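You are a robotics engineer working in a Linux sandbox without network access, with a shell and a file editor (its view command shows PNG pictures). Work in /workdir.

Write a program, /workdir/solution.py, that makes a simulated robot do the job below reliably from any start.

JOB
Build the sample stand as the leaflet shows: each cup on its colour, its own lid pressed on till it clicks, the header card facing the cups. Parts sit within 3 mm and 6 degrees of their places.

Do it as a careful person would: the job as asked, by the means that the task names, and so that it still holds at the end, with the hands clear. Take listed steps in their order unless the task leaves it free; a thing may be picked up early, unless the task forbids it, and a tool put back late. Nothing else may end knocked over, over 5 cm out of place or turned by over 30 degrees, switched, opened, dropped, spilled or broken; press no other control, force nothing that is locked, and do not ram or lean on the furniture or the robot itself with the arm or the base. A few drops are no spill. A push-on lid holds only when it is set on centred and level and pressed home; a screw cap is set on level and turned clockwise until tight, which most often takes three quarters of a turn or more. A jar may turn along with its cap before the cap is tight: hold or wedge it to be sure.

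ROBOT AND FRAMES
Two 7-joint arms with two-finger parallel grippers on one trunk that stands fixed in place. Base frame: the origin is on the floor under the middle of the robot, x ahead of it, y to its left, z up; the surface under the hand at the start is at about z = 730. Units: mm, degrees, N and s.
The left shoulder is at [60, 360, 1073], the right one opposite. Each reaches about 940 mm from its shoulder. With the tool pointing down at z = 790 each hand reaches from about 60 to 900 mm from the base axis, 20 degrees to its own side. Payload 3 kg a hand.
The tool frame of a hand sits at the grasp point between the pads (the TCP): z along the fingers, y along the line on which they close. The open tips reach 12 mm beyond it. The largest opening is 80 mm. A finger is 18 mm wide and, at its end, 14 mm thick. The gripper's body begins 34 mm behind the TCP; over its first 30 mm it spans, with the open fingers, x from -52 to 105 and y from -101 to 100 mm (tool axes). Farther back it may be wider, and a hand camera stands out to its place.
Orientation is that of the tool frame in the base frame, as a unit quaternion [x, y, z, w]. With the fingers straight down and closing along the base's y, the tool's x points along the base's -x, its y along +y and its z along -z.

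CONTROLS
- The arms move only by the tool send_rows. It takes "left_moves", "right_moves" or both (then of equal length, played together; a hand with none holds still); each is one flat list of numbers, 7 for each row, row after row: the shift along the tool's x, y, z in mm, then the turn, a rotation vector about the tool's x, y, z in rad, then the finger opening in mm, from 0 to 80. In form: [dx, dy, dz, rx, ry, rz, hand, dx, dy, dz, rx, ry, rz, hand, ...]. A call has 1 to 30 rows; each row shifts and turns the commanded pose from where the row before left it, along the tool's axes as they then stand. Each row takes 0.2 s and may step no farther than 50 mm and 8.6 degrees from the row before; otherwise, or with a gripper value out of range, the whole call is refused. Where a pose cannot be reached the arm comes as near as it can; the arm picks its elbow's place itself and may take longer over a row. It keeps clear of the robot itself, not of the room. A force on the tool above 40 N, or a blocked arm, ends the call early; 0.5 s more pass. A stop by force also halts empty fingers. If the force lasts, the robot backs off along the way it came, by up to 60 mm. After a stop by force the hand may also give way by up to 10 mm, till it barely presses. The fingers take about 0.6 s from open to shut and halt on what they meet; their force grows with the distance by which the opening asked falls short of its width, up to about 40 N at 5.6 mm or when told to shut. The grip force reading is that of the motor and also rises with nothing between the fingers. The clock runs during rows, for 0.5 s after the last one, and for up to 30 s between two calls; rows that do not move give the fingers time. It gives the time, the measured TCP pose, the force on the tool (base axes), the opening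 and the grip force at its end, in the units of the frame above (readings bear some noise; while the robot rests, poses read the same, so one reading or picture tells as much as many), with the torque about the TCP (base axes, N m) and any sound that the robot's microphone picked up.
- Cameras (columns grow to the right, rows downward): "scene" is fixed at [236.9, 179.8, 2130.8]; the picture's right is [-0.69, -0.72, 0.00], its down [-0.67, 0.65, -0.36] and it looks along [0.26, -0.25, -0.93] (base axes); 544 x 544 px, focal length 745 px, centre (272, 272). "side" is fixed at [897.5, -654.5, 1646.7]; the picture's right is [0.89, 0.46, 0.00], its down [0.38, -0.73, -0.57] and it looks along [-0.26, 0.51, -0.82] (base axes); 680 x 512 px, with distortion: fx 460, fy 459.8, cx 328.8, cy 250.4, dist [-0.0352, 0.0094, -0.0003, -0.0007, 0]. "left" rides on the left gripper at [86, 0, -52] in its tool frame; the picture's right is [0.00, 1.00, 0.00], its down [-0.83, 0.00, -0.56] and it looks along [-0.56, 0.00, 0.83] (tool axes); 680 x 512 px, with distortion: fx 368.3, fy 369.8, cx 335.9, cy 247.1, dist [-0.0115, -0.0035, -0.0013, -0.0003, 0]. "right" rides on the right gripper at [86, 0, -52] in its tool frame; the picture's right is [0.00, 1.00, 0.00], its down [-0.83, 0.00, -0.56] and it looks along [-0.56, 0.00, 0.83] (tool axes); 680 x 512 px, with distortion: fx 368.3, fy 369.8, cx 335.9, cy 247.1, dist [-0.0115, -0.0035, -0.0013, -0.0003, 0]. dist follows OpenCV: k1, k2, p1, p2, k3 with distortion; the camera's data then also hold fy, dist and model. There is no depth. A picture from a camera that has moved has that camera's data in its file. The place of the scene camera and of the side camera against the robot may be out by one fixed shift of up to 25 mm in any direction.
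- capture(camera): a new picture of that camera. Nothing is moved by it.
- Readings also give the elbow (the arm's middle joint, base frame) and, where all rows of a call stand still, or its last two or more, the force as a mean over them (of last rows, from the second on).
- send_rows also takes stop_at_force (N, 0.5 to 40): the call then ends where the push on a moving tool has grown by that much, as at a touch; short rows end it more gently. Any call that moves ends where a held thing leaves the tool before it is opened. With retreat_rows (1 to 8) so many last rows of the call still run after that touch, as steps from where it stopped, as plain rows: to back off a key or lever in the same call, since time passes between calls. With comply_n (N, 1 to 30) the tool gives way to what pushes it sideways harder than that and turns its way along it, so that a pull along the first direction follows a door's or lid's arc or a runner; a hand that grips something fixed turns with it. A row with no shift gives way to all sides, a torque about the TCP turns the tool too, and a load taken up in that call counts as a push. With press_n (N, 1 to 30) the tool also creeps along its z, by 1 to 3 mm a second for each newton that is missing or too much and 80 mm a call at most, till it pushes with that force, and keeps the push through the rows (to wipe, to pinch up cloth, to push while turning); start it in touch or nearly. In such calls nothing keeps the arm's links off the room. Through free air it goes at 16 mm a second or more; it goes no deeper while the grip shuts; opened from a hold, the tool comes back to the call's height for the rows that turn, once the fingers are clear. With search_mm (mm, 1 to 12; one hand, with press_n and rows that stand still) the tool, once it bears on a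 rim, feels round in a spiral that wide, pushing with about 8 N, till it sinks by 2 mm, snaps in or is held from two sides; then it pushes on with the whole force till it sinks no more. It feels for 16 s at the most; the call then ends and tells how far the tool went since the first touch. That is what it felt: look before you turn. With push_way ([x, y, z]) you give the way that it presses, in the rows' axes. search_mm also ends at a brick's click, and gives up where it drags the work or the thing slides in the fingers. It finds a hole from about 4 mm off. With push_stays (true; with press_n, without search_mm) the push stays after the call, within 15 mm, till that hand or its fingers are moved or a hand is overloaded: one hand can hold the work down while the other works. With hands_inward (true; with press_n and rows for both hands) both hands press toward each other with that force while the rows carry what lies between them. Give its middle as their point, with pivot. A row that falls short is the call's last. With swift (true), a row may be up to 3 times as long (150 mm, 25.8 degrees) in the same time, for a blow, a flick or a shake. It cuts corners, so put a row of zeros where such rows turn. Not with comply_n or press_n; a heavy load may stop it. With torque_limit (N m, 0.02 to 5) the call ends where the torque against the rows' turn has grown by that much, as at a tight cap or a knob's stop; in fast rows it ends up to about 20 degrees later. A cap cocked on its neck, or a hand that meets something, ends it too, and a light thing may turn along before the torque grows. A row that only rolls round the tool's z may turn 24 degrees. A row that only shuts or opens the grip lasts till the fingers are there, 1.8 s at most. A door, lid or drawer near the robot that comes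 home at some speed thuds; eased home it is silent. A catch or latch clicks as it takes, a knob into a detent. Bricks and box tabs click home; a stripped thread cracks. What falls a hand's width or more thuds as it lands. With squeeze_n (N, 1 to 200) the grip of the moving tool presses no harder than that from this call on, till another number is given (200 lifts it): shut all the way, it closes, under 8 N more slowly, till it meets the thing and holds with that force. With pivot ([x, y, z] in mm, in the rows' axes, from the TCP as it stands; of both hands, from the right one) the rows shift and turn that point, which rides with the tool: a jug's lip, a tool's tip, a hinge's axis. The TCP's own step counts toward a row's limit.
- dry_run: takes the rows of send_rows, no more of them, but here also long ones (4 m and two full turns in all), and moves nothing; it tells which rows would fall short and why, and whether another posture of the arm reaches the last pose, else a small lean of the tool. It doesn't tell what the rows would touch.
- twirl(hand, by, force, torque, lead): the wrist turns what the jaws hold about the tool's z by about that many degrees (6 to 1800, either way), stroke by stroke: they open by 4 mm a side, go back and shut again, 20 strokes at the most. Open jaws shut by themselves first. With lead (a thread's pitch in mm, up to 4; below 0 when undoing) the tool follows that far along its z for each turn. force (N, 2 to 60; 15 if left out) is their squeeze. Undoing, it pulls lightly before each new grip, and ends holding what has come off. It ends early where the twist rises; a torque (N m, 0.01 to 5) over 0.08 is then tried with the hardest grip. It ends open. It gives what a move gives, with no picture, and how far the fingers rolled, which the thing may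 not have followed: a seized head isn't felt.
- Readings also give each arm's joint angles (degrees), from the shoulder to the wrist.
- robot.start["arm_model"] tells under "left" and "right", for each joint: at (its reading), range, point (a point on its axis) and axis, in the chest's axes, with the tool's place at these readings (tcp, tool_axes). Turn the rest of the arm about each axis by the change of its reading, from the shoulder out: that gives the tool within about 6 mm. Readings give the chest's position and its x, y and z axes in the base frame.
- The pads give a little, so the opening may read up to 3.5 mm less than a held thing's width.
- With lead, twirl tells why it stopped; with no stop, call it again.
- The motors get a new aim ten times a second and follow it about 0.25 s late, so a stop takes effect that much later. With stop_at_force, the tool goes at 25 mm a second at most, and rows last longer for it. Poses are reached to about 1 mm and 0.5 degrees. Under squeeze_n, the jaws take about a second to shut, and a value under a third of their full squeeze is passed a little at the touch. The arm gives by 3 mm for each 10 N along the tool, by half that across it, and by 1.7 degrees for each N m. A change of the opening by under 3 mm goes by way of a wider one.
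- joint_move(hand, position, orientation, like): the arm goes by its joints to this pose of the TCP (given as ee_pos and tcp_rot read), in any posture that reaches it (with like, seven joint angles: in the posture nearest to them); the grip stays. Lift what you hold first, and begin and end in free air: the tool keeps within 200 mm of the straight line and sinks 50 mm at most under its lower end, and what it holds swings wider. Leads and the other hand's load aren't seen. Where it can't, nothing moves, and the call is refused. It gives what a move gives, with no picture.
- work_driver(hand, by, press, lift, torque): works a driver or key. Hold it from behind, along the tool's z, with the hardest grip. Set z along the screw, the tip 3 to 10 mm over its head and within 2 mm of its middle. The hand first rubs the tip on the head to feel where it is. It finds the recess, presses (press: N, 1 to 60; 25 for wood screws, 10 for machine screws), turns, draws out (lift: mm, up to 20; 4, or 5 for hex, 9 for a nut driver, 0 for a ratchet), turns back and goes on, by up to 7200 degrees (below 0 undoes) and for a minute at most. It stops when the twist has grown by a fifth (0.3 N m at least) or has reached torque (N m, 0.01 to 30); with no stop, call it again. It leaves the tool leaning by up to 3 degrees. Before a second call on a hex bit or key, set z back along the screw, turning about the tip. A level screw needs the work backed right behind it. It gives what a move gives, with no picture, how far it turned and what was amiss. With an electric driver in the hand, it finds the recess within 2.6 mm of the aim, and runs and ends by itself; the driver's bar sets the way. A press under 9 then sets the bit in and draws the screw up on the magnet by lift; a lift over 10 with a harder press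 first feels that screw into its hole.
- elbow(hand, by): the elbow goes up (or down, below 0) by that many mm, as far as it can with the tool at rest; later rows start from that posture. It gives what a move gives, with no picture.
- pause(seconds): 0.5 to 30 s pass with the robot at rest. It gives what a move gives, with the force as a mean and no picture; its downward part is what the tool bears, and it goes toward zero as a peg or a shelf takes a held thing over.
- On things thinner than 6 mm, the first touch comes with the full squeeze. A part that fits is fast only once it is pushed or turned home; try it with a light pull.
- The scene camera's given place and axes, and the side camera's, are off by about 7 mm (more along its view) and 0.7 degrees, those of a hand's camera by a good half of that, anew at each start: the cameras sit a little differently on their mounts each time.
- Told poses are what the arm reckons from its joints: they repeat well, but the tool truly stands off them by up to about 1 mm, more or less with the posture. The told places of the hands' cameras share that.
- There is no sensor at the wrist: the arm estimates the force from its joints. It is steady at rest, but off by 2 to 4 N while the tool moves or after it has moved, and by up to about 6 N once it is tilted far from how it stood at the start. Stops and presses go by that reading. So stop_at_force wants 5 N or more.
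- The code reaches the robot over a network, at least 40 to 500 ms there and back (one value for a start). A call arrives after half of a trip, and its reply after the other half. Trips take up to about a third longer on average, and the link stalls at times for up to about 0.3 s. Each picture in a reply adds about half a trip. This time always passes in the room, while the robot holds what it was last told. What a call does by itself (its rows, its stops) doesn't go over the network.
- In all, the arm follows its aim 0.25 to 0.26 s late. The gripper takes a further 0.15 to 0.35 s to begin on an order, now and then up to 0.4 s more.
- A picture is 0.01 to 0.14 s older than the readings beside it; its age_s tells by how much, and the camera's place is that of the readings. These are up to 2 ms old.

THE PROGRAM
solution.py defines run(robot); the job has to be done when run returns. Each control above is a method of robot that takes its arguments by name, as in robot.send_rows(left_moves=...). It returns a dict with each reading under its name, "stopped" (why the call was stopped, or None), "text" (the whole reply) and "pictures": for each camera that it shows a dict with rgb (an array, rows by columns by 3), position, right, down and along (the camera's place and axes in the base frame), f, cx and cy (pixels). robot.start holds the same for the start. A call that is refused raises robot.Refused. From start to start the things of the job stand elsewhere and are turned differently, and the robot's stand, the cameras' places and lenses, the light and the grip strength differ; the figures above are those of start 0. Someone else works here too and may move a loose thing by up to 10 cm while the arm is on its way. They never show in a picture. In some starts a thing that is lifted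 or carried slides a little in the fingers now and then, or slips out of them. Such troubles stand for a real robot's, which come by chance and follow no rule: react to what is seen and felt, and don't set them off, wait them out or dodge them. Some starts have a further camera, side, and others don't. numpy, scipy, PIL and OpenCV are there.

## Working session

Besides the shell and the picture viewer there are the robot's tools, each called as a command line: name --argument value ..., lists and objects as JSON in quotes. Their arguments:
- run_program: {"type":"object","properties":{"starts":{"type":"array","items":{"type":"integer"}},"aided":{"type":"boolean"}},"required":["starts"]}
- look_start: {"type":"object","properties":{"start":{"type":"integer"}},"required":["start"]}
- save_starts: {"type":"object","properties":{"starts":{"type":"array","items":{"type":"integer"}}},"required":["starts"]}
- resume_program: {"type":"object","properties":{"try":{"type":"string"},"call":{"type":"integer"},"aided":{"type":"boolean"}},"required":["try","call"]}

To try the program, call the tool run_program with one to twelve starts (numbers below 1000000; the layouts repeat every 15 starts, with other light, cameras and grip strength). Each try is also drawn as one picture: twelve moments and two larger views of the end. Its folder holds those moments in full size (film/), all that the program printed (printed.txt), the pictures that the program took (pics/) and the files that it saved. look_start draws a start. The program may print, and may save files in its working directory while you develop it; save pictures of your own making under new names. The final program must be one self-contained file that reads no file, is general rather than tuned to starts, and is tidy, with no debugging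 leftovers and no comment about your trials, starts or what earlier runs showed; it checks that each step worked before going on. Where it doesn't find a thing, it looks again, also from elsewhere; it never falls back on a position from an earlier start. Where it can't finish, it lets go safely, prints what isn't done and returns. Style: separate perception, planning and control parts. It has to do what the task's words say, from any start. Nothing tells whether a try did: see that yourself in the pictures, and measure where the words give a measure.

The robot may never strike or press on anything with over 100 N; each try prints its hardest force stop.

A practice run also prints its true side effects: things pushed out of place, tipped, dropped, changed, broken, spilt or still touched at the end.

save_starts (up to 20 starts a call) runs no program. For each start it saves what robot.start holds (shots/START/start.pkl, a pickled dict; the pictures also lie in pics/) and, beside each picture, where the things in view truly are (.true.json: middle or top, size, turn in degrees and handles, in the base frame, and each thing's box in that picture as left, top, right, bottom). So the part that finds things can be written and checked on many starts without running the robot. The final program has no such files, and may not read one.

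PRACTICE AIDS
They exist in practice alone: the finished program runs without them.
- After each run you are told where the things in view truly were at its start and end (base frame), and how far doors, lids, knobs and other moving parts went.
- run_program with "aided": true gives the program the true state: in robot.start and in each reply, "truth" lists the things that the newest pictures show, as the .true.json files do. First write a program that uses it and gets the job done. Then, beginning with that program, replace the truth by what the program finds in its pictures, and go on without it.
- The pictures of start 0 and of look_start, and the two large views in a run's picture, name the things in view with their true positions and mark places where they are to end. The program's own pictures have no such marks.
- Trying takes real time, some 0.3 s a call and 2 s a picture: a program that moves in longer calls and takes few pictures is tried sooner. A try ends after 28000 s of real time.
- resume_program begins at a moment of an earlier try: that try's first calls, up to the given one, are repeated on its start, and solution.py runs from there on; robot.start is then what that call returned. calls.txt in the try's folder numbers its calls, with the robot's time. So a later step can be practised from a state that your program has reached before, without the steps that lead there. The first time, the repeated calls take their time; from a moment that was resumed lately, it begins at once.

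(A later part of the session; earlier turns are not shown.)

```bash
cd /workdir; ls; wc -l src/*.py; cat src/a_geom.py
```

```text
__pycache__
dev
pics
runs
shots
solution.py
src
src_v1
src_v2
src_v3
src_v4
src_v5
start0
   274 src/a_geom.py
   207 src/b_parts.py
   344 src/c_vision.py
   240 src/d_detect.py
   485 src/e_plan.py
   178 src/f_control.py
   461 src/g_job.py
   174 src/h_steps.py
  2363 total
"""Builds the cup sample stand: uprights, shelf, pegs, cups, lids and header card.

Units are mm, degrees, N and s. A pose is a 4 x 4 matrix in the robot's base frame.
"""
import itertools
import re
from collections import Counter
from contextlib import suppress
from dataclasses import dataclass, replace
from functools import cached_property

import cv2
import numpy as np
from scipy import ndimage, sparse
from scipy.spatial.transform import Rotation


# ======================================================================================
# Geometry
# ======================================================================================

UP = np.array([0.0, 0.0, 1.0])


def shift(x=0.0, y=0.0, z=0.0):
    pose = np.eye(4)
    pose[:3, 3] = x, y, z
    return pose


def turn(axis, degrees):
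    a, b = {'x': (1, 2), 'y': (2, 0), 'z': (0, 1)}[axis]
    c, s = np.cos(np.radians(degrees)), np.sin(np.radians(degrees))
    pose = np.eye(4)
    pose[a, a], pose[a, b], pose[b, a], pose[b, b] = c, -s, s, c
    return pose


def flat(x, y, z, yaw=0.0):
    return shift(x, y, z) @ turn('z', yaw)


def raised(pose, height):
    return shift(z=height) @ pose


def at_least(pose, z):
    """A pose, raised to a height if it lies lower."""
    return raised(pose, max(0.0, z - pose[2, 3]))


def twist(v):
    """The pose of a shift v[:3] with a rotation vector v[3:] in degrees."""
    pose = shift(*v[:3])
    pose[:3, :3] = cv2.Rodrigues(np.radians(np.asarray(v[3:], float)))[0]
    return pose


def untwist(pose):
    return np.r_[pose[:3, 3], Rotation.from_matrix(pose[:3, :3]).as_rotvec(degrees=True)]


def inverse(pose):
    return np.linalg.inv(pose)


def apply(pose, points):
    return np.asarray(points, float) @ pose[:3, :3].T + pose[:3, 3]


def yaw_of(pose):
    return np.degrees(np.arctan2(pose[1, 0] - pose[0, 1], pose[0, 0] + pose[1, 1]))


def tilt_of(pose):
    return np.degrees(np.arccos(np.clip(pose[2, 2], -1, 1)))


def wrap(degrees, period=360.0):
    return (degrees + period / 2) % period - period / 2


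def gap(a, b):
    """Distance and angle between two poses."""
    v = untwist(inverse(a) @ b)
    return np.linalg.norm(v[:3]), np.linalg.norm(v[3:])


def ring(radius, z, count, x=0.0, y=0.0):
    angles = np.arange(count) * 2 * np.pi / count
    return np.c_[x + radius * np.cos(angles), y + radius * np.sin(angles), np.full(count, z)]


def lattice(xs, ys, zs):
    return np.array(list(itertools.product(xs, ys, zs)), float)


class Convex:
    """A convex solid: the points p with normals @ p <= offsets."""

    def __init__(self, normals, offsets, corners):
        self.normals, self.offsets = np.array(normals, float), np.array(offsets, float)
        self.corners = np.array(corners, float)

    @classmethod
    def box(cls, xs, ys, zs):
        lo, hi = np.array([sorted(xs), sorted(ys), sorted(zs)]).T
        return cls(np.r_[np.eye(3), -np.eye(3)], np.r_[hi, -lo], lattice(xs, ys, zs))

    @classmethod
    def cone(cls, x, y, zs, radii, outer=False, sides=24):
        """A cut cone as a prism, drawn inside the circle or, with outer, round it."""
        around = ring(1, 0, sides)[:, :2]
        r0, r1 = np.array(radii) * (1.0 if outer else np.cos(np.pi / sides))
        slope = (r1 - r0) / (zs[1] - zs[0])
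        scale = 1 / np.hypot(1, slope)
        normals = np.r_[np.c_[around, np.full(sides, -slope)] * scale, [[0, 0, 1], [0, 0, -1]]]
        offsets = np.r_[(around @ [x, y] + r0 - slope * zs[0]) * scale, zs[1], -zs[0]]
        corners = np.vstack([ring(r, z, sides, x, y) for r, z in zip(radii, zs)])
        return cls(normals, offsets, corners)

    def moved(self, pose):
        normals = self.normals @ pose[:3, :3].T
        return Convex(normals, self.offsets + normals @ pose[:3, 3], apply(pose, self.corners))

    def crossing(self, points, rays, grow):
        """The stretch of t in which points + t * rays lies in the solid, grown by so much."""
        room = self.offsets + grow - points @ self.normals.T
        rate = rays @ self.normals.T
        t = room / np.where(np.abs(rate) < 1e-9, 1e-9, rate)
        leaving = rate > -1e-9
        return np.where(leaving, -np.inf, t).max(1), np.where(leaving, t, np.inf).min(1)

    def distance(self, points):
        """A lower bound of the distance from the solid, below zero inside it."""
        return (points @ self.normals.T - self.offsets).max(-1)


class Shape:
    """A thing's solids with their hollows, and the edges and colours that a picture shows of it.
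    It looks the same after a turn by its period (0 if it is round), and stands so high above the table.
    A doubtful share of its patches of colour may look wrong, and it may lean by its slack about its x."""

    def __init__(self, spacing=2.0, period=360, stand=0.0):
        self.spacing, self.period, self.stand = spacing, period, stand
        self.doubtful, self.slack = 0.0, 0.0
        self.solids, self.cones, self.tubes, self.patches, self.marks = [], [], [], [], []
        self.points, self.tangents = np.zeros((0, 3)), np.zeros((0, 3))

    def paint(self, tint, spots, wanted=True):
        """Spots that show this tint or, if it is not wanted, anything else."""
        self.patches.append((tint, np.array(list(spots), float), wanted))

    def mark(self, tint, point, area):
        """A patch of colour by which the thing can be picked out."""
        self.marks.append((tint, np.array(point, float), area))

    def solid(self, body, *hollows):
        self.solids.append((body, hollows))

    def line(self, a, b):
        a, b = np.array(a, float), np.array(b, float)
        length = np.linalg.norm(b - a)
        count = max(2, int(length / self.spacing + 0.37))
        inset = min(1.2, length / 4) / length
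        self.points = np.r_[self.points, a + np.linspace(inset, 1 - inset, count)[:, None] * (b - a)]
        self.tangents = np.r_[self.tangents, np.tile((b - a) / length, (count, 1))]

    def outline(self, xs, ys, zs):
        """The edges of a box, or of a rectangle where one of the spans is a single value."""
        for a, b in itertools.combinations(itertools.product(xs, ys, zs), 2):
            if np.count_nonzero(np.subtract(a, b)) == 1:
                self.line(a, b)

    def circle(self, x, y, z, radius, count=48):
        self.points = np.r_[self.points, ring(radius, z, count, x, y)]
        self.tangents = np.r_[self.tangents, np.cross([0, 0, 1], ring(1, 0, count))]

    def cone(self, zs, radii, *hollows):
        self.solid(Convex.cone(0, 0, zs, radii), *hollows)
        self.cones.append((zs, radii))

    def tube(self, z, radius, thickness):
        """A rolled rim."""
        core = Shape()
        core.circle(0, 0, z, radius, 56)
        self.tubes.append((core, thickness))

    def edges(self, eye):
        """Edge points and tangents, with the silhouettes of round bodies as seen from the eye, and which
        of them belong to a rim: those run so that the bright rim is always on the same side."""
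        points, tangents = [self.points], [self.tangents]
        for core, thickness in self.tubes:
            across = np.cross(core.tangents, eye - core.points)
            across *= thickness / np.linalg.norm(across, axis=1, keepdims=True)
            points += [core.points + across, core.points - across]
            tangents += [core.tangents, -core.tangents]
        first, last = len(self.points), sum(map(len, points))
        for (z0, z1), (r0, r1) in self.cones:
            level = r0 + (r1 - r0) / (z1 - z0) * (eye[2] - z0)
            spread = np.arccos(np.clip(level / max(np.hypot(*eye[:2]), 1e-6), -1, 1))
            for angle in np.arctan2(eye[1], eye[0]) + np.array([spread, -spread]):
                a, b = (np.array([r * np.cos(angle), r * np.sin(angle), z]) for r, z in ((r0, z0), (r1, z1)))
                steps = np.linspace(0.15, 0.85, max(2, int((z1 - z0) / self.spacing + 0.37)))
                points.append(a + steps[:, None] * (b - a))
                tangents.append(np.tile((b - a) / np.linalg.norm(b - a), (len(steps), 1)))
        index = np.arange(sum(map(len, points)))
        return np.vstack(points), np.vstack(tangents), (index >= first) & (index < last)

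    def faces(self, points, eye):
        """Which points on or by the shape the eye sees, and not at a grazing angle."""
        rays = (eye - points) / np.linalg.norm(eye - points, axis=1, keepdims=True)
        return ~self.hides(points, eye, -0.4) & (self.distance(points + 6 * rays) > 2.2)

    def hides(self, points, eye, grow=-0.08):
        """Which of the points (in the shape's frame) lie behind the shape for the eye."""
        rays = eye - points
        hidden = np.zeros(len(points), bool)
        for body, hollows in self.solids:
            enter, leave = body.crossing(points, rays, grow)
            enter, leave = np.maximum(enter, 0), np.minimum(leave, 1)
            hit = np.flatnonzero((enter < leave) & ~hidden)
            for hollow in hollows:
                first, last = hollow.crossing(points[hit], rays[hit], -grow)
                hit = hit[(first > enter[hit]) | (last < leave[hit])]
            hidden[hit] = True
        return hidden

    def distance(self, points):
        return np.min([body.distance(points) for body, _ in self.solids], axis=0)

    def corners(self):
        return np.vstack([body.corners for body, _ in self.solids] + [core.points for core, _ in self.tubes])


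class Group(Shape):
    """Shapes that are fixed to each other, given as (shape, pose) pairs."""

    def __init__(self, members):
        super().__init__()
        self.members, self.doubtful = members, 0.3 if len(members) > 1 else 0.0
        for shape, pose in members:
            for body, hollows in shape.solids:
                self.solid(body.moved(pose), *(hollow.moved(pose) for hollow in hollows))
            for tint, point, area in shape.marks:
                self.mark(tint, apply(pose, point), area)
        for shape, pose in members:
            for tint, spots, wanted in shape.patches:
                spots = apply(pose, spots)
                spots = spots[~self.hides(spots, np.array([0, 0, 3000]), -0.4)]
                if wanted and tint != 'table' and len(spots) > 4:
                    self.paint(tint, spots)

    def edges(self, eye):
        found = []
        for shape, pose in self.members:
            points, tangents, rims = shape.edges(apply(inverse(pose), eye))
            found.append((apply(pose, points), tangents @ pose[:3, :3].T, rims))
        return [np.concatenate(column) for column in zip(*found)]


class Squeezed(Shape):
    """A soft shape, pressed together along its y to a share of its width."""

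    def __init__(self, shape, share):
        super().__init__()
        self.shape, self.scale = shape, np.array([1.0, share, 1.0])

    def edges(self, eye):
        points, tangents, rims = self.shape.edges(eye / self.scale)
        return points * self.scale, tangents * self.scale, rims

    def hides(self, points, eye, grow=-0.08):
        return self.shape.hides(points / self.scale, eye / self.scale, grow)
```

```bash
cd /workdir; cat src/b_parts.py
```

```text
# ======================================================================================
# The kit: each part's shape in its own frame, with z up from its underside
# ======================================================================================

COLOURS = ('yellow', 'green', 'red', 'blue', 'black')
DOT_X = dict(zip(COLOURS, (-132.15, -74.05, -11.25, 55.3, 124.6)))
DOT_RADIUS = dict(zip(COLOURS, (18.9, 20.7, 22.8, 23.4, 23.9)))
HOLE_RADIUS = dict(zip(COLOURS, (18.1, 19.9, 22.0, 22.7, 23.3)))
CUP_HEIGHT = dict(zip(COLOURS, (42.0, 47.0, 50.0, 56.0, 64.0)))
CUP_RADIUS = dict(zip(COLOURS, (20.4, 22.7, 25.0, 26.4, 28.0)))
CUP_FOOT = dict(zip(COLOURS, (15.0, 16.85, 18.7, 19.5, 20.1)))
LID_RADIUS = dict(zip(COLOURS, (21.9, 24.2, 26.7, 27.9, 29.5)))
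LID_HEIGHT, LID_SKIRT, LID_OVERLAP = 13.9, 5.2, 4.0
BASE_TOP, ROW_Y, MORTISE_X, MORTISE_FLOOR = 21.9, -6.95, 175.95, 10.2
SLOT_Y, SLOT_FLOOR = 34.1, 10.0
SHOULDER, UPRIGHT_HEIGHT, CROSS_HOLE_Z = 27.6, 54.7, 42.1
SHELF_THICKNESS = 8.8
SHELF_TOP = MORTISE_FLOOR + SHOULDER + SHELF_THICKNESS
PEG_SIDE, PEG_HALF = 8.8, 27.9
CARD_HEIGHT, CARD_BAND, CARD_SEAT = 114.5, 57.0, 6.1
HOLDER_HALF, HOLDER_TOP = 25.0, 21.0


def span(half, middle=0.0):
    return middle - half, middle + half


def base_shape():
    shape = Shape(4.0)
    pockets = [(span(9.5, x), span(24.5, ROW_Y), MORTISE_FLOOR) for x in span(MORTISE_X)]
    pockets.append((span(80.85), span(2.95, SLOT_Y), SLOT_FLOOR))
    shape.outline(span(197.85), span(46.85), (BASE_TOP,))
    for colour in COLOURS:
        shape.circle(DOT_X[colour], ROW_Y, BASE_TOP, DOT_RADIUS[colour])
        shape.paint(colour, ring(DOT_RADIUS[colour] - 5, BASE_TOP, 8, DOT_X[colour], ROW_Y))
        if colour != 'black':
            shape.mark(colour, (DOT_X[colour], ROW_Y, BASE_TOP), np.pi * DOT_RADIUS[colour] ** 2)
    shape.paint('wood', lattice(range(-180, 181, 30), (-39, 25, 42), [BASE_TOP]))
    shape.spacing = 2.0
    for xs, ys, _ in pockets:
        shape.outline(xs, ys, (BASE_TOP,))
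    shape.solid(Convex.box(span(197.85), span(46.85), (0, BASE_TOP)),
                *(Convex.box(xs, ys, (floor, BASE_TOP + 3)) for xs, ys, floor in pockets))
    return shape


def shelf_shape():
    shape = Shape(3.0)
    faces, through = (0, SHELF_THICKNESS), (-3, SHELF_THICKNESS + 3)
    shape.outline(span(194.85), span(28.9), faces)
    hollows = []
    for x in span(MORTISE_X):
        shape.outline(span(10.0, x), span(11.5), faces)
        hollows.append(Convex.box(span(10.0, x), span(11.5), through))
    for colour in COLOURS:
        for z in faces:
            shape.circle(DOT_X[colour], 0, z, HOLE_RADIUS[colour], 40)
        hollows.append(Convex.cone(DOT_X[colour], 0, through, [HOLE_RADIUS[colour]] * 2, outer=True))
        shape.mark('shaded mat', (DOT_X[colour], 0, SHELF_THICKNESS / 2), 0.9 * np.pi * HOLE_RADIUS[colour] ** 2)
    shape.solid(Convex.box(span(194.85), span(28.9), faces), *hollows)
    webs = [-157, -104, -44, 22, 90, 157]
    shape.paint('shelf', lattice(webs, (-24, -12, 0, 12, 24), [SHELF_THICKNESS]))
    shape.paint('shelf', lattice(span(184), span(21), [SHELF_THICKNESS]))
    shape.paint('shelf', np.vstack([ring(HOLE_RADIUS[c] - 6, 6, 6, DOT_X[c]) for c in COLOURS]), False)
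    shape.paint('shelf', np.r_[lattice(webs, span(37), [0]), lattice(span(205), (-15, 0, 15), [0])], False)
    return shape


def upright_shape():
    shape = Shape(1.8, 180)
    thick, foot, tenon = 8.8, 23.75, 10.85
    profile = [(-foot, 0), (foot, 0), (foot, SHOULDER), (tenon, SHOULDER), (tenon, UPRIGHT_HEIGHT),
               (-tenon, UPRIGHT_HEIGHT), (-tenon, SHOULDER), (-foot, SHOULDER)]
    for a, b in zip(profile, profile[1:] + profile[:1]):
        shape.line((-thick, *a), (thick, *a))
        for x in span(thick):
            shape.line((x, *a), (x, *b))
    for y in span(tenon):
        shape.outline(span(5.3), (y,), span(5.25, CROSS_HOLE_Z))
    shape.solid(Convex.box(span(thick), span(foot), (0, SHOULDER)))
    shape.solid(Convex.box(span(thick), span(tenon), (0, UPRIGHT_HEIGHT)),
                Convex.box(span(5.3), span(tenon + 3), span(5.25, CROSS_HOLE_Z)))
    shape.paint('wood', lattice(span(6.5), (-21, -15, 15, 21), [SHOULDER]))
    shape.paint('wood', lattice(span(6.5), (-8, 0, 8), [UPRIGHT_HEIGHT]))
    shape.paint('wood', np.r_[lattice(span(thick), (-20, 0, 20), [5]), lattice(span(6), span(foot), [5])])
    shape.paint('table', np.r_[lattice(span(15), (-20, 0, 20), [0]), lattice(span(6), span(30), [0])])
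    shape.mark('wood', (0, 0, 25), 1700)
    return shape


def peg_shape():
    shape = Shape(1.3, 180)
    half, nose, straight = PEG_SIDE / 2, 3.2, PEG_HALF - 3.1
    for x, z in itertools.product((-1, 1), repeat=2):
        shape.line((x * half, -straight, half + z * half), (x * half, straight, half + z * half))
        for y in (-1, 1):
            shape.line((x * half, y * straight, half + z * half), (x * nose, y * PEG_HALF, half + z * nose))
    for y in span(PEG_HALF):
        shape.outline(span(nose), (y,), span(nose, half))
    shape.solid(Convex.box(span(half), span(straight), (0, PEG_SIDE)))
    shape.solid(Convex.box(span(nose), span(PEG_HALF), span(nose, half)))
    shape.paint('peg', lattice(span(2), range(-24, 25, 6), [PEG_SIDE]))
    shape.paint('table', np.r_[lattice(span(11), (-24, -12, 0, 12, 24), [0]), lattice(span(2), span(34), [0])])
    shape.mark('peg', (0, 0, half), 620)
    return shape


def cup_wall(colour, z):
    """The radius of a cup's wall at a height."""
    return np.interp(z, (0, CUP_HEIGHT[colour] - 2.5), (CUP_FOOT[colour], CUP_RADIUS[colour] - 1.4))


def cup_shape(colour):
    shape = Shape(2.5, 0)
    height, radius = CUP_HEIGHT[colour], CUP_RADIUS[colour]
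    for z in (0, 0.355 * height, 0.662 * height):
        shape.circle(0, 0, z, cup_wall(colour, z), 40)
    shape.tube(height - 0.9, radius - 0.95, 0.95)
    shape.cone((0, height - 2.5), (CUP_FOOT[colour], cup_wall(colour, height)))
    shape.paint('paper', np.r_[ring(radius - 3.5, height, 16), ring(radius / 2, height, 6)])
    shape.paint('ink' if colour == 'black' else colour, ring(cup_wall(colour, 0.18 * height), 0.18 * height, 24))
    shape.paint('table', ring(radius + 8, 0, 16))
    shape.mark('paper', (0, 0, height - 2), np.pi * radius ** 2)
    return shape


def lid_shape(colour):
    shape = Shape(2.5, 0)
    radius = LID_RADIUS[colour]
    neck, crown = radius - 3.45, radius - 4.15
    for z, r in ((0, radius), (LID_SKIRT, radius), (LID_SKIRT, neck), (LID_HEIGHT, crown)):
        shape.circle(0, 0, z, r, 56)
    shape.cone((0, LID_SKIRT), (radius, radius))
    shape.cone((LID_SKIRT, LID_HEIGHT), (neck, crown))
    shape.paint(colour, np.r_[ring(crown - 1.5, LID_HEIGHT, 16), ring(crown / 2, LID_HEIGHT, 6)])
    shape.paint('table', ring(radius + 6, 0, 16))
    shape.mark(colour, (0, 0, LID_HEIGHT / 2), np.pi * radius ** 2)
    return shape


def card_shape():
    """The header card; its print faces -y."""
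    shape = Shape(3.0, stand=CARD_SEAT)
    shape.slack = 2.0
    size = span(79.7), span(2.5), (0, CARD_HEIGHT)
    shape.outline(*size)
    shape.line((-79.7, -2.5, CARD_BAND), (79.7, -2.5, CARD_BAND))
    shape.solid(Convex.box(*size))
    shape.paint('teal', lattice(range(-75, 76, 25), [-2.5], (CARD_BAND + 4, CARD_HEIGHT - 4)))
    shape.paint('pale', lattice(range(-75, 76, 25), [-2.5], (CARD_BAND - 5, 34)))
    shape.paint('teal', lattice(span(87), [-2.5], (65, 85, 105)), False)
    shape.paint('wood', lattice((-34, -17, 0, 17, 34), (-15, -8), [HOLDER_TOP - CARD_SEAT]))
    shape.mark('teal', (0, -2.5, (CARD_BAND + CARD_HEIGHT) / 2), 11000)
    shape.mark('wood', (0, -14, 10), 3000)
    return shape


def holder_shape():
    """The wooden foot in which the card stands at first."""
    shape = Shape(2.5)
    blocks = [(span(HOLDER_HALF), (0, CARD_SEAT))] + [((y * 3.0, y * 19.0), (CARD_SEAT, HOLDER_TOP)) for y in (-1, 1)]
    for ys, zs in blocks:
        shape.outline(span(39.9), ys, zs)
        shape.solid(Convex.box(span(39.9), ys, zs))
    return shape


def finger_shape(opening):
    """The two fingers in the tool frame, with the edges that the hand's own camera sees."""
    shape = Shape(1.0)
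    front, tip, heel = 9.6, 9.4, -4.8
    for side in (-1, 1):
        face, inner, back, outer = (side * (opening / 2 + y) for y in (-0.5, 2.5, 8.85, 13.6))
        shape.line((front, inner, tip), (front, back, tip))
        shape.line((front, back, tip - 1), (front, back, heel))
        shape.line((front, outer, tip - 2), (front, outer, heel))
        shape.line((-front, inner, heel), (-front, back, heel))
        shape.line((-front, back, heel), (front, back, heel))
        shape.solid(Convex.box(span(9.8), (face, outer + side), (heel - 0.5, 11)))
        shape.solid(Convex.box(span(11), (back - side, side * (opening / 2 + 27)), (-36, heel)))
    return shape


@dataclass(eq=False)
class Thing:
    """A part with the pose at which it was last seen, or None while that is not known. Its seat is its pose on
    the base once it is mounted. It was last brought to the tried seat; the way out is the shift that frees it there."""
    kind: str
    shape: Shape
    colour: str = ''
    pose: np.ndarray = None
    seat: np.ndarray = None
    tried_seat: np.ndarray = None
    way_out: np.ndarray = None

    def __post_init__(self):
        corners = self.shape.corners()
        self.centre = (corners.min(0) + corners.max(0)) / 2
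        self.radius = np.linalg.norm(corners - self.centre, axis=1).max()

    def __str__(self):
        return f'{self.colour} {self.kind}'.strip()

    @property
    def middle(self):
        return apply(self.pose, self.centre)
```

```bash
cd /workdir; cat src/c_vision.py
```

```text
# ======================================================================================
# Perception: pictures, and fitting shapes to their edges
# ======================================================================================

FIXED = 1e-3

# Ranges of log(red / green), log(blue / green) and log(brightness), each less that of the table's mat.
TINTS = {
    'mat': ((-0.06, 0.055), (-0.07, 0.055), (-1.3, 0.5)),
    'shaded mat': ((-0.08, 0.10), (-0.09, 0.08), (-1.3, 0.5)),
    'side table': ((0.19, 0.27), (-0.085, -0.01), (-0.5, 0.7)),
    'wood': ((0.29, 0.70), (-0.50, -0.13), (-1.7, 1.0)),
    'shelf': ((0.16, 0.36), (-0.26, -0.03), (0.1, 1.3)),
    'peg': ((0.20, 0.64), (-0.14, 0.12), (-1.7, 0.1)),
    'paper': ((0.09, 0.27), (-0.03, 0.14), (-1.0, 1.3)),
    'pale': ((0.09, 0.27), (-0.10, 0.06), (-0.5, 1.3)),
    'teal': ((-0.40, -0.06), (0.03, 0.30), (-2.0, -0.3)),
    'yellow': ((0.15, 0.60), (-2.00, -0.48), (-1.7, 1.3)),
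    'green': ((-1.00, -0.16), (-0.80, -0.11), (-2.0, 0.8)),
    'red': ((0.70, 2.00), (-0.35, 0.25), (-2.0, 0.8)),
    'blue': ((-1.00, -0.08), (0.33, 1.20), (-2.0, 0.8)),
    'black': ((0.02, 0.27), (0.03, 0.26), (-3.0, -0.2)),
    'ink': ((-0.15, 0.27), (-0.15, 0.30), (-3.5, -1.05)),
}
BIT = {tint: 1 << index for index, tint in enumerate(TINTS)}
BIT['table'] = BIT['shaded mat'] | BIT['side table']


class Camera:
    """What is known of one hand's camera."""

    def __init__(self):
        self.mounts = []
        self.correction = np.eye(4)
        self.table_tint = None

    @property
    def told_mount(self):
        return twist(np.median(self.mounts, axis=0))


class Picture:
    """One picture of a hand camera."""

    def __init__(self, data, camera, tool, opening):
        self.camera, self.opening = camera, opening
        self.told = shift(*data['position'])
        self.told[:3, :3] = Rotation.from_matrix(np.array([data['right'], data['down'], data['along']]).T).as_matrix()
        camera.mounts.append(untwist(inverse(tool) @ self.told))
        self.tool = self.told @ inverse(camera.told_mount)
        self.nudge = np.eye(4)
        self.focal = np.array([data['f'], data.get('fy', data['f'])])
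        self.centre = np.array([data['cx'], data['cy']]) - 0.4
        self.distortion = np.array(data.get('dist', np.zeros(5)), float)
        self.rgb = np.asarray(data['rgb'])
        self.smooth = cv2.GaussianBlur(self.rgb.astype(np.float32), (0, 0), 0.8)
        self.size = np.array(self.rgb.shape[1::-1])
        self.grain = np.median(np.linalg.norm(self.smooth[::4, 1:] - self.smooth[::4, :-1], axis=2))
        self.fingers = finger_shape(opening)

    @property
    def pose(self):
        return self.told @ self.nudge @ self.camera.correction

    @property
    def eye(self):
        return self.pose[:3, 3]

    @property
    def hand(self):
        """The pose of the tool that carries the camera."""
        return self.told @ self.nudge @ inverse(self.told) @ self.tool

    def project(self, points):
        """Pixels of points in the base frame, and whether they lie in the picture."""
        local = apply(inverse(self.pose), points)
        depth = np.maximum(local[..., 2], 1.0)
        x, y = (np.clip(local[..., i] / depth, -1.5, 1.5) for i in (0, 1))
        k1, k2, p1, p2, k3 = self.distortion
        r2 = x * x + y * y
        radial = 1 + r2 * (k1 + r2 * (k2 + r2 * k3))
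        bent = np.stack([x * radial + 2 * p1 * x * y + p2 * (r2 + 2 * x * x),
                         y * radial + p1 * (r2 + 2 * y * y) + 2 * p2 * x * y], -1)
        pixels = bent * self.focal + self.centre
        return pixels, (local[..., 2] > 20) & np.all((pixels > 4) & (pixels < self.size - 5), axis=-1)

    def on_level(self, pixels, z):
        """Where the rays through these pixels meet a level plane."""
        matrix = np.array([[self.focal[0], 0, self.centre[0]], [0, self.focal[1], self.centre[1]], [0, 0, 1]])
        plain = cv2.undistortPoints(np.array(pixels, float).reshape(-1, 1, 2), matrix, self.distortion)[:, 0]
        rays = np.c_[plain, np.ones(len(plain))] @ self.pose[:3, :3].T
        return self.eye + rays * (z - self.eye[2]) / np.minimum(rays[:, 2:], -1e-3)

    @cached_property
    def hues(self):
        red, green, blue = cv2.split(cv2.GaussianBlur(self.smooth, (0, 0), 1.0) + 4)
        return np.log(np.dstack([red / green, blue / green, (red + green + blue) / 3]))

    @cached_property
    def tints(self):
        """For each pixel, one bit for each tint that it may be."""
        hues = self.hues - self.camera.table_tint.astype(np.float32)
        bits = np.zeros(self.rgb.shape[:2], np.uint16)
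        for tint, ranges in TINTS.items():
            bits[cv2.inRange(hues, *np.array(ranges).T) > 0] |= BIT[tint]
        return bits

    def silhouette(self, pairs):
        """The pixels that these (shape, pose) pairs take up."""
        mask = np.zeros(self.rgb.shape[:2], np.uint8)
        for shape, pose in pairs:
            for body, _ in shape.solids:
                corners = apply(pose, body.corners)
                if apply(inverse(self.pose), corners)[:, 2].max() > 20:
                    cv2.fillConvexPoly(mask, cv2.convexHull(self.project(corners)[0].round().astype(np.int32)), 1)
        return cv2.dilate(mask, np.ones((5, 5), np.uint8)) > 0

    def covered(self, points, others, grow=0.6):
        """Which points lie behind the fingers or behind other (shape, pose) pairs."""
        hidden = np.zeros(len(points), bool)
        for shape, pose in [(self.fingers, self.hand), *others]:
            into = inverse(pose)
            free = np.flatnonzero(~hidden)
            hidden[free] = shape.hides(apply(into, points[free]), apply(into, self.eye), grow)
        return hidden


def lookup(image, pixels):
    columns, rows = (np.clip(pixels[..., i].round().astype(int), 0, image.shape[1 - i] - 1) for i in (0, 1))
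    return image[rows, columns]


def sample(image, pixels):
    pixels = np.asarray(pixels, np.float32)
    flat_pixels = pixels.reshape(-1, 2)
    padded = np.resize(flat_pixels, (-(-len(flat_pixels) // 1024), 1024, 2))
    values = cv2.remap(image, padded, None, cv2.INTER_LINEAR, borderMode=cv2.BORDER_REPLICATE)
    return values.reshape(-1, *image.shape[2:])[:len(flat_pixels)].reshape(pixels.shape[:-1] + image.shape[2:])


class Outline:
    """The edge points of a shape that a picture should show."""

    def __init__(self, picture, shape, pose, others=(), own_fingers=False):
        self.picture = picture
        eye = apply(inverse(pose), picture.eye)
        points, tangents, rims = shape.edges(eye)
        keep = np.flatnonzero(picture.project(apply(pose, points))[1])
        if not own_fingers:
            keep = keep[~shape.hides(points[keep], eye)]
            keep = keep[~picture.covered(apply(pose, points[keep]), others)]
        self.points, self.tangents, self.rims = points[keep], tangents[keep], rims[keep]

    def __len__(self):
        return len(self.points)

    def place(self, pose):
        """The points in the base frame, their pixels, and the edges' normals in the picture."""
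        points = apply(pose, self.points)
        pixels = self.picture.project(points)[0]
        along = self.picture.project(points + 0.2 * self.tangents @ pose[:3, :3].T)[0] - pixels
        along /= np.linalg.norm(along, axis=1, keepdims=True) + 1e-9
        return points, pixels, np.c_[-along[:, 1], along[:, 0]]

    def match(self, pose, reach):
        """Looks across each edge, so many pixels to either side, for the edge in the picture."""
        picture = self.picture
        points, pixels, normals = self.place(pose)
        steps = np.arange(-reach - 1, reach + 1.01, 0.5)
        across = pixels[:, None] + steps[:, None] * normals[:, None]
        along = np.c_[normals[:, 1], -normals[:, 0]][:, None]
        profile = np.mean([sample(picture.smooth, across + k * along) for k in (-1.6, 0, 1.6)], axis=0)
        change = profile[:, 2:] - profile[:, :-2]
        slope = np.linalg.norm(change, axis=2) * ~(self.rims[:, None] & (change.sum(2) > 0))
        steps = steps[1:-1]
        peaks = np.zeros_like(slope)
        peaks[:, 1:-1] = slope[:, 1:-1] * ((slope[:, 1:-1] >= slope[:, 2:]) & (slope[:, 1:-1] > slope[:, :-2]))
        floor = 1.3 * picture.grain + 0.012 * profile.mean((1, 2))
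        contrast = np.maximum(peaks / floor[:, None] - 1, 0)
        best = np.argmax(np.sqrt(np.minimum(contrast, 8)) * np.exp(-(steps / reach) ** 2), axis=1)
        rows, best = np.arange(len(best)), best.clip(1, len(steps) - 2)
        before, peak, after = (slope[rows, best + k] for k in (-1, 0, 1))
        error = steps[best] + np.clip(0.25 * (before - after) / np.minimum(before - 2 * peak + after, -1e-6), -0.3, 0.3)
        certainty = np.clip(contrast[rows, best] / 2, 0, 1)

        local = apply(inverse(picture.pose), points)
        scaled = normals * picture.focal / local[:, 2:]
        pull = np.c_[scaled, -(scaled * local[:, :2]).sum(1) / local[:, 2]] @ picture.pose[:3, :3].T
        weight = certainty / (1 + (error / (0.25 * reach)) ** 2) ** 2
        return Matches(points, pull, error, weight, (certainty > 0.15) & (np.abs(error) < 1.0))


@dataclass
class Matches:
    """Edge points with their offsets in pixels, and the pixels per mm by which a shift moves them."""
    points: np.ndarray
    pull: np.ndarray
    error: np.ndarray
    weight: np.ndarray
    hit: np.ndarray

    def jacobian(self, frame):
        """How the offsets answer to a small twist of the points in this frame."""
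        pull = self.pull @ frame[:3, :3]
        return np.c_[pull, np.radians(np.cross(apply(inverse(frame), self.points), pull))]


@dataclass
class Fit:
    pose: np.ndarray
    agreement: float
    points: int

    def good(self, agreement=0.55, points=25):
        return self.agreement >= agreement and self.points >= points


def edge_score(outline, pose, moves):
    """How well the outline lies on the picture's edges after each of these shifts."""
    picture = outline.picture
    points, pixels, normals = outline.place(pose)
    pick = slice(None, None, max(1, len(points) // 160))
    points, pixels, normals, rims = points[pick], pixels[pick], normals[pick], outline.rims[pick]
    rates = np.stack([picture.project(points + axis)[0] - pixels for axis in np.eye(3)])
    moved = pixels + np.tensordot(moves, rates, 1)
    ahead, behind = sample(picture.smooth, moved + 1.2 * normals), sample(picture.smooth, moved - 1.2 * normals)
    floor = 4 * picture.grain + 0.06 * (ahead + behind).mean(-1)
    step = np.linalg.norm(ahead - behind, axis=-1) / floor * ~(rims & ((ahead - behind).sum(-1) > 0))
    return (step ** 2 / (1 + step ** 2)).mean(1) * len(outline)


def grid(reach, step, axes=np.eye(3)[:2]):
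    ticks = np.arange(-reach, reach + step / 2, step)
    return np.array(list(itertools.product(ticks, repeat=len(axes)))) @ axes


def snap(shape, poses, pictures, moves, others=()):
    """Of these poses, each with each of the shifts, the one that fits the pictures best."""
    best, best_score = poses[0], -1.0
    for pose in poses:
        outlines = [o for o in (Outline(p, shape, pose, others) for p in pictures) if len(o) > 8]
        if outlines:
            scores = sum(edge_score(o, pose, moves) for o in outlines) / (sum(map(len, outlines)) + 10)
            if scores.max() > best_score:
                best, best_score = shift(*moves[scores.argmax()]) @ pose, scores.max()
    return best


def refine(shape, pose, pictures, spread, others=(), reaches=(5, 3.5, 2.5, 2, 2), frame=None):
    """Fits a pose to the pictures' edges. The spread (mm and degrees, in the frame, by default the
    shape's own) is how far each of its six freedoms is expected to be off."""
    frame = pose if frame is None else frame
    stiffness, change = 1 / np.square(np.hypot(spread, [0, 0, 0, shape.slack, 0, 0])), np.zeros(6)
    fitted, matches = pose, []
    for index, reach in enumerate(reaches):
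        if index in (0, 2):
            outlines = [o for o in (Outline(p, shape, fitted, others) for p in pictures) if len(o) > 8]
        if not outlines:
            return Fit(pose, 0.0, 0)
        normal, drive = np.diag(stiffness), -stiffness * change
        matches = [outline.match(fitted, reach) for outline in outlines]
        for match in matches:
            jacobian = match.jacobian(frame @ twist(change))
            normal = normal + jacobian.T @ (jacobian * match.weight[:, None])
            drive = drive + jacobian.T @ (match.weight * match.error)
        change = change + np.linalg.solve(normal, drive)
        fitted = frame @ twist(change) @ inverse(frame) @ pose
    hits = np.concatenate([match.hit for match in matches])
    return Fit(fitted, hits.mean(), len(hits))


def calibrate_on_fingers(camera, pictures):
    """Finds the camera's shift on its mount from where its pictures show the fingers."""
    def best_near(place, moves):
        camera.correction = shift(*place)
        scores = sum(edge_score(Outline(p, p.fingers, p.hand, own_fingers=True), p.hand, -moves @ p.pose[:3, :3].T)
                     for p in pictures)
        return scores.max(), place + moves[scores.argmax()]

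    rough = [best_near(np.array([0, 0, depth]), grid(17, 0.6)) for depth in np.arange(-26.0, 26.1)]
    place = max(rough, key=lambda entry: entry[0])[1]
    camera.correction = shift(*best_near(place, grid(1.0, 0.2, np.eye(3)))[1])


def adjust(pictures, things, reaches=(6, 4, 3, 2, 2)):
    """Fits the cameras' mounts, the things on the table and the table's height to all pictures at once.
    Returns the change of that height."""
    cameras = list({id(p.camera): p.camera for p in pictures}.values())
    spreads = ([[5, 5, 5, 0.6, 0.6, 0.6]] * len(cameras) + [[0.35, 0.35, 0.35, 0.04, 0.04, 0.04]] * len(pictures)
               + [[5, 5, FIXED, FIXED, FIXED, 5]] * len(things) + [[FIXED, FIXED, 5, FIXED, FIXED, FIXED]])
    stiffness = 1 / np.square(np.ravel(spreads))
    slot = {id(item): 6 * i + np.arange(6) for i, item in enumerate([*cameras, *pictures, *things, None])}
    change = np.zeros(len(stiffness))
    for item in cameras:
        change[slot[id(item)]] = untwist(item.correction)
    for item in pictures:
        change[slot[id(item)]] = untwist(item.nudge)
    for index, reach in enumerate(reaches):
        if index in (0, 2):
            outlines = [(None, Outline(p, p.fingers, p.hand, own_fingers=True)) for p in pictures]
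            outlines += [(t, Outline(p, t.shape, t.pose, blockers(p, t.shape, t.pose, things, t)))
                         for p in pictures for t in things if p.project(t.pose[:3, 3])[1] or t.radius > 100]
        normal, drive = np.diag(stiffness), -stiffness * change
        for thing, outline in outlines:
            picture = outline.picture
            if len(outline) < 12:
                continue
            match = outline.match(picture.hand if thing is None else thing.pose, reach)
            blocks = [(picture.camera, -match.jacobian(picture.pose))]
            if thing is not None:
                blocks += [(picture, -match.jacobian(picture.told)), (thing, match.jacobian(thing.pose)),
                           (None, match.jacobian(np.eye(4)))]
            columns = np.concatenate([slot[id(item)] for item, _ in blocks])
            jacobian = np.hstack([block for _, block in blocks])
            weight = match.weight * min(1.0, 150 / len(outline)) * (0.3 if thing is None else 1.0)
            normal[np.ix_(columns, columns)] += jacobian.T @ (jacobian * weight[:, None])
            drive[columns] += jacobian.T @ (weight * match.error)
        step = np.linalg.solve(normal, drive)
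        change += step
        for item in cameras:
            item.correction = item.correction @ twist(step[slot[id(item)]])
        for item in pictures:
            item.nudge = item.nudge @ twist(step[slot[id(item)]])
        for item in things:
            item.pose = shift(z=step[-4]) @ item.pose @ twist(step[slot[id(item)]])
    return change[-4]


def blockers(picture, shape, pose, things, itself=None):
    """The (shape, pose) pairs of those things that may stand between the camera and a shape."""
    corners = shape.corners()
    middle = apply(pose, corners.mean(0)) - picture.eye
    distance = np.linalg.norm(middle)
    spread = np.arctan2(np.linalg.norm(corners - corners.mean(0), axis=1).max(), distance)
    found = []
    for thing in things:
        if thing is not itself and thing.pose is not None:
            other = thing.middle - picture.eye
            angle = np.arccos(np.clip(other @ middle / np.linalg.norm(other) / distance, -1, 1))
            if angle < spread + np.arcsin(min(1.0, thing.radius / np.linalg.norm(other))):
                found.append((thing.shape, thing.pose))
    return found
```

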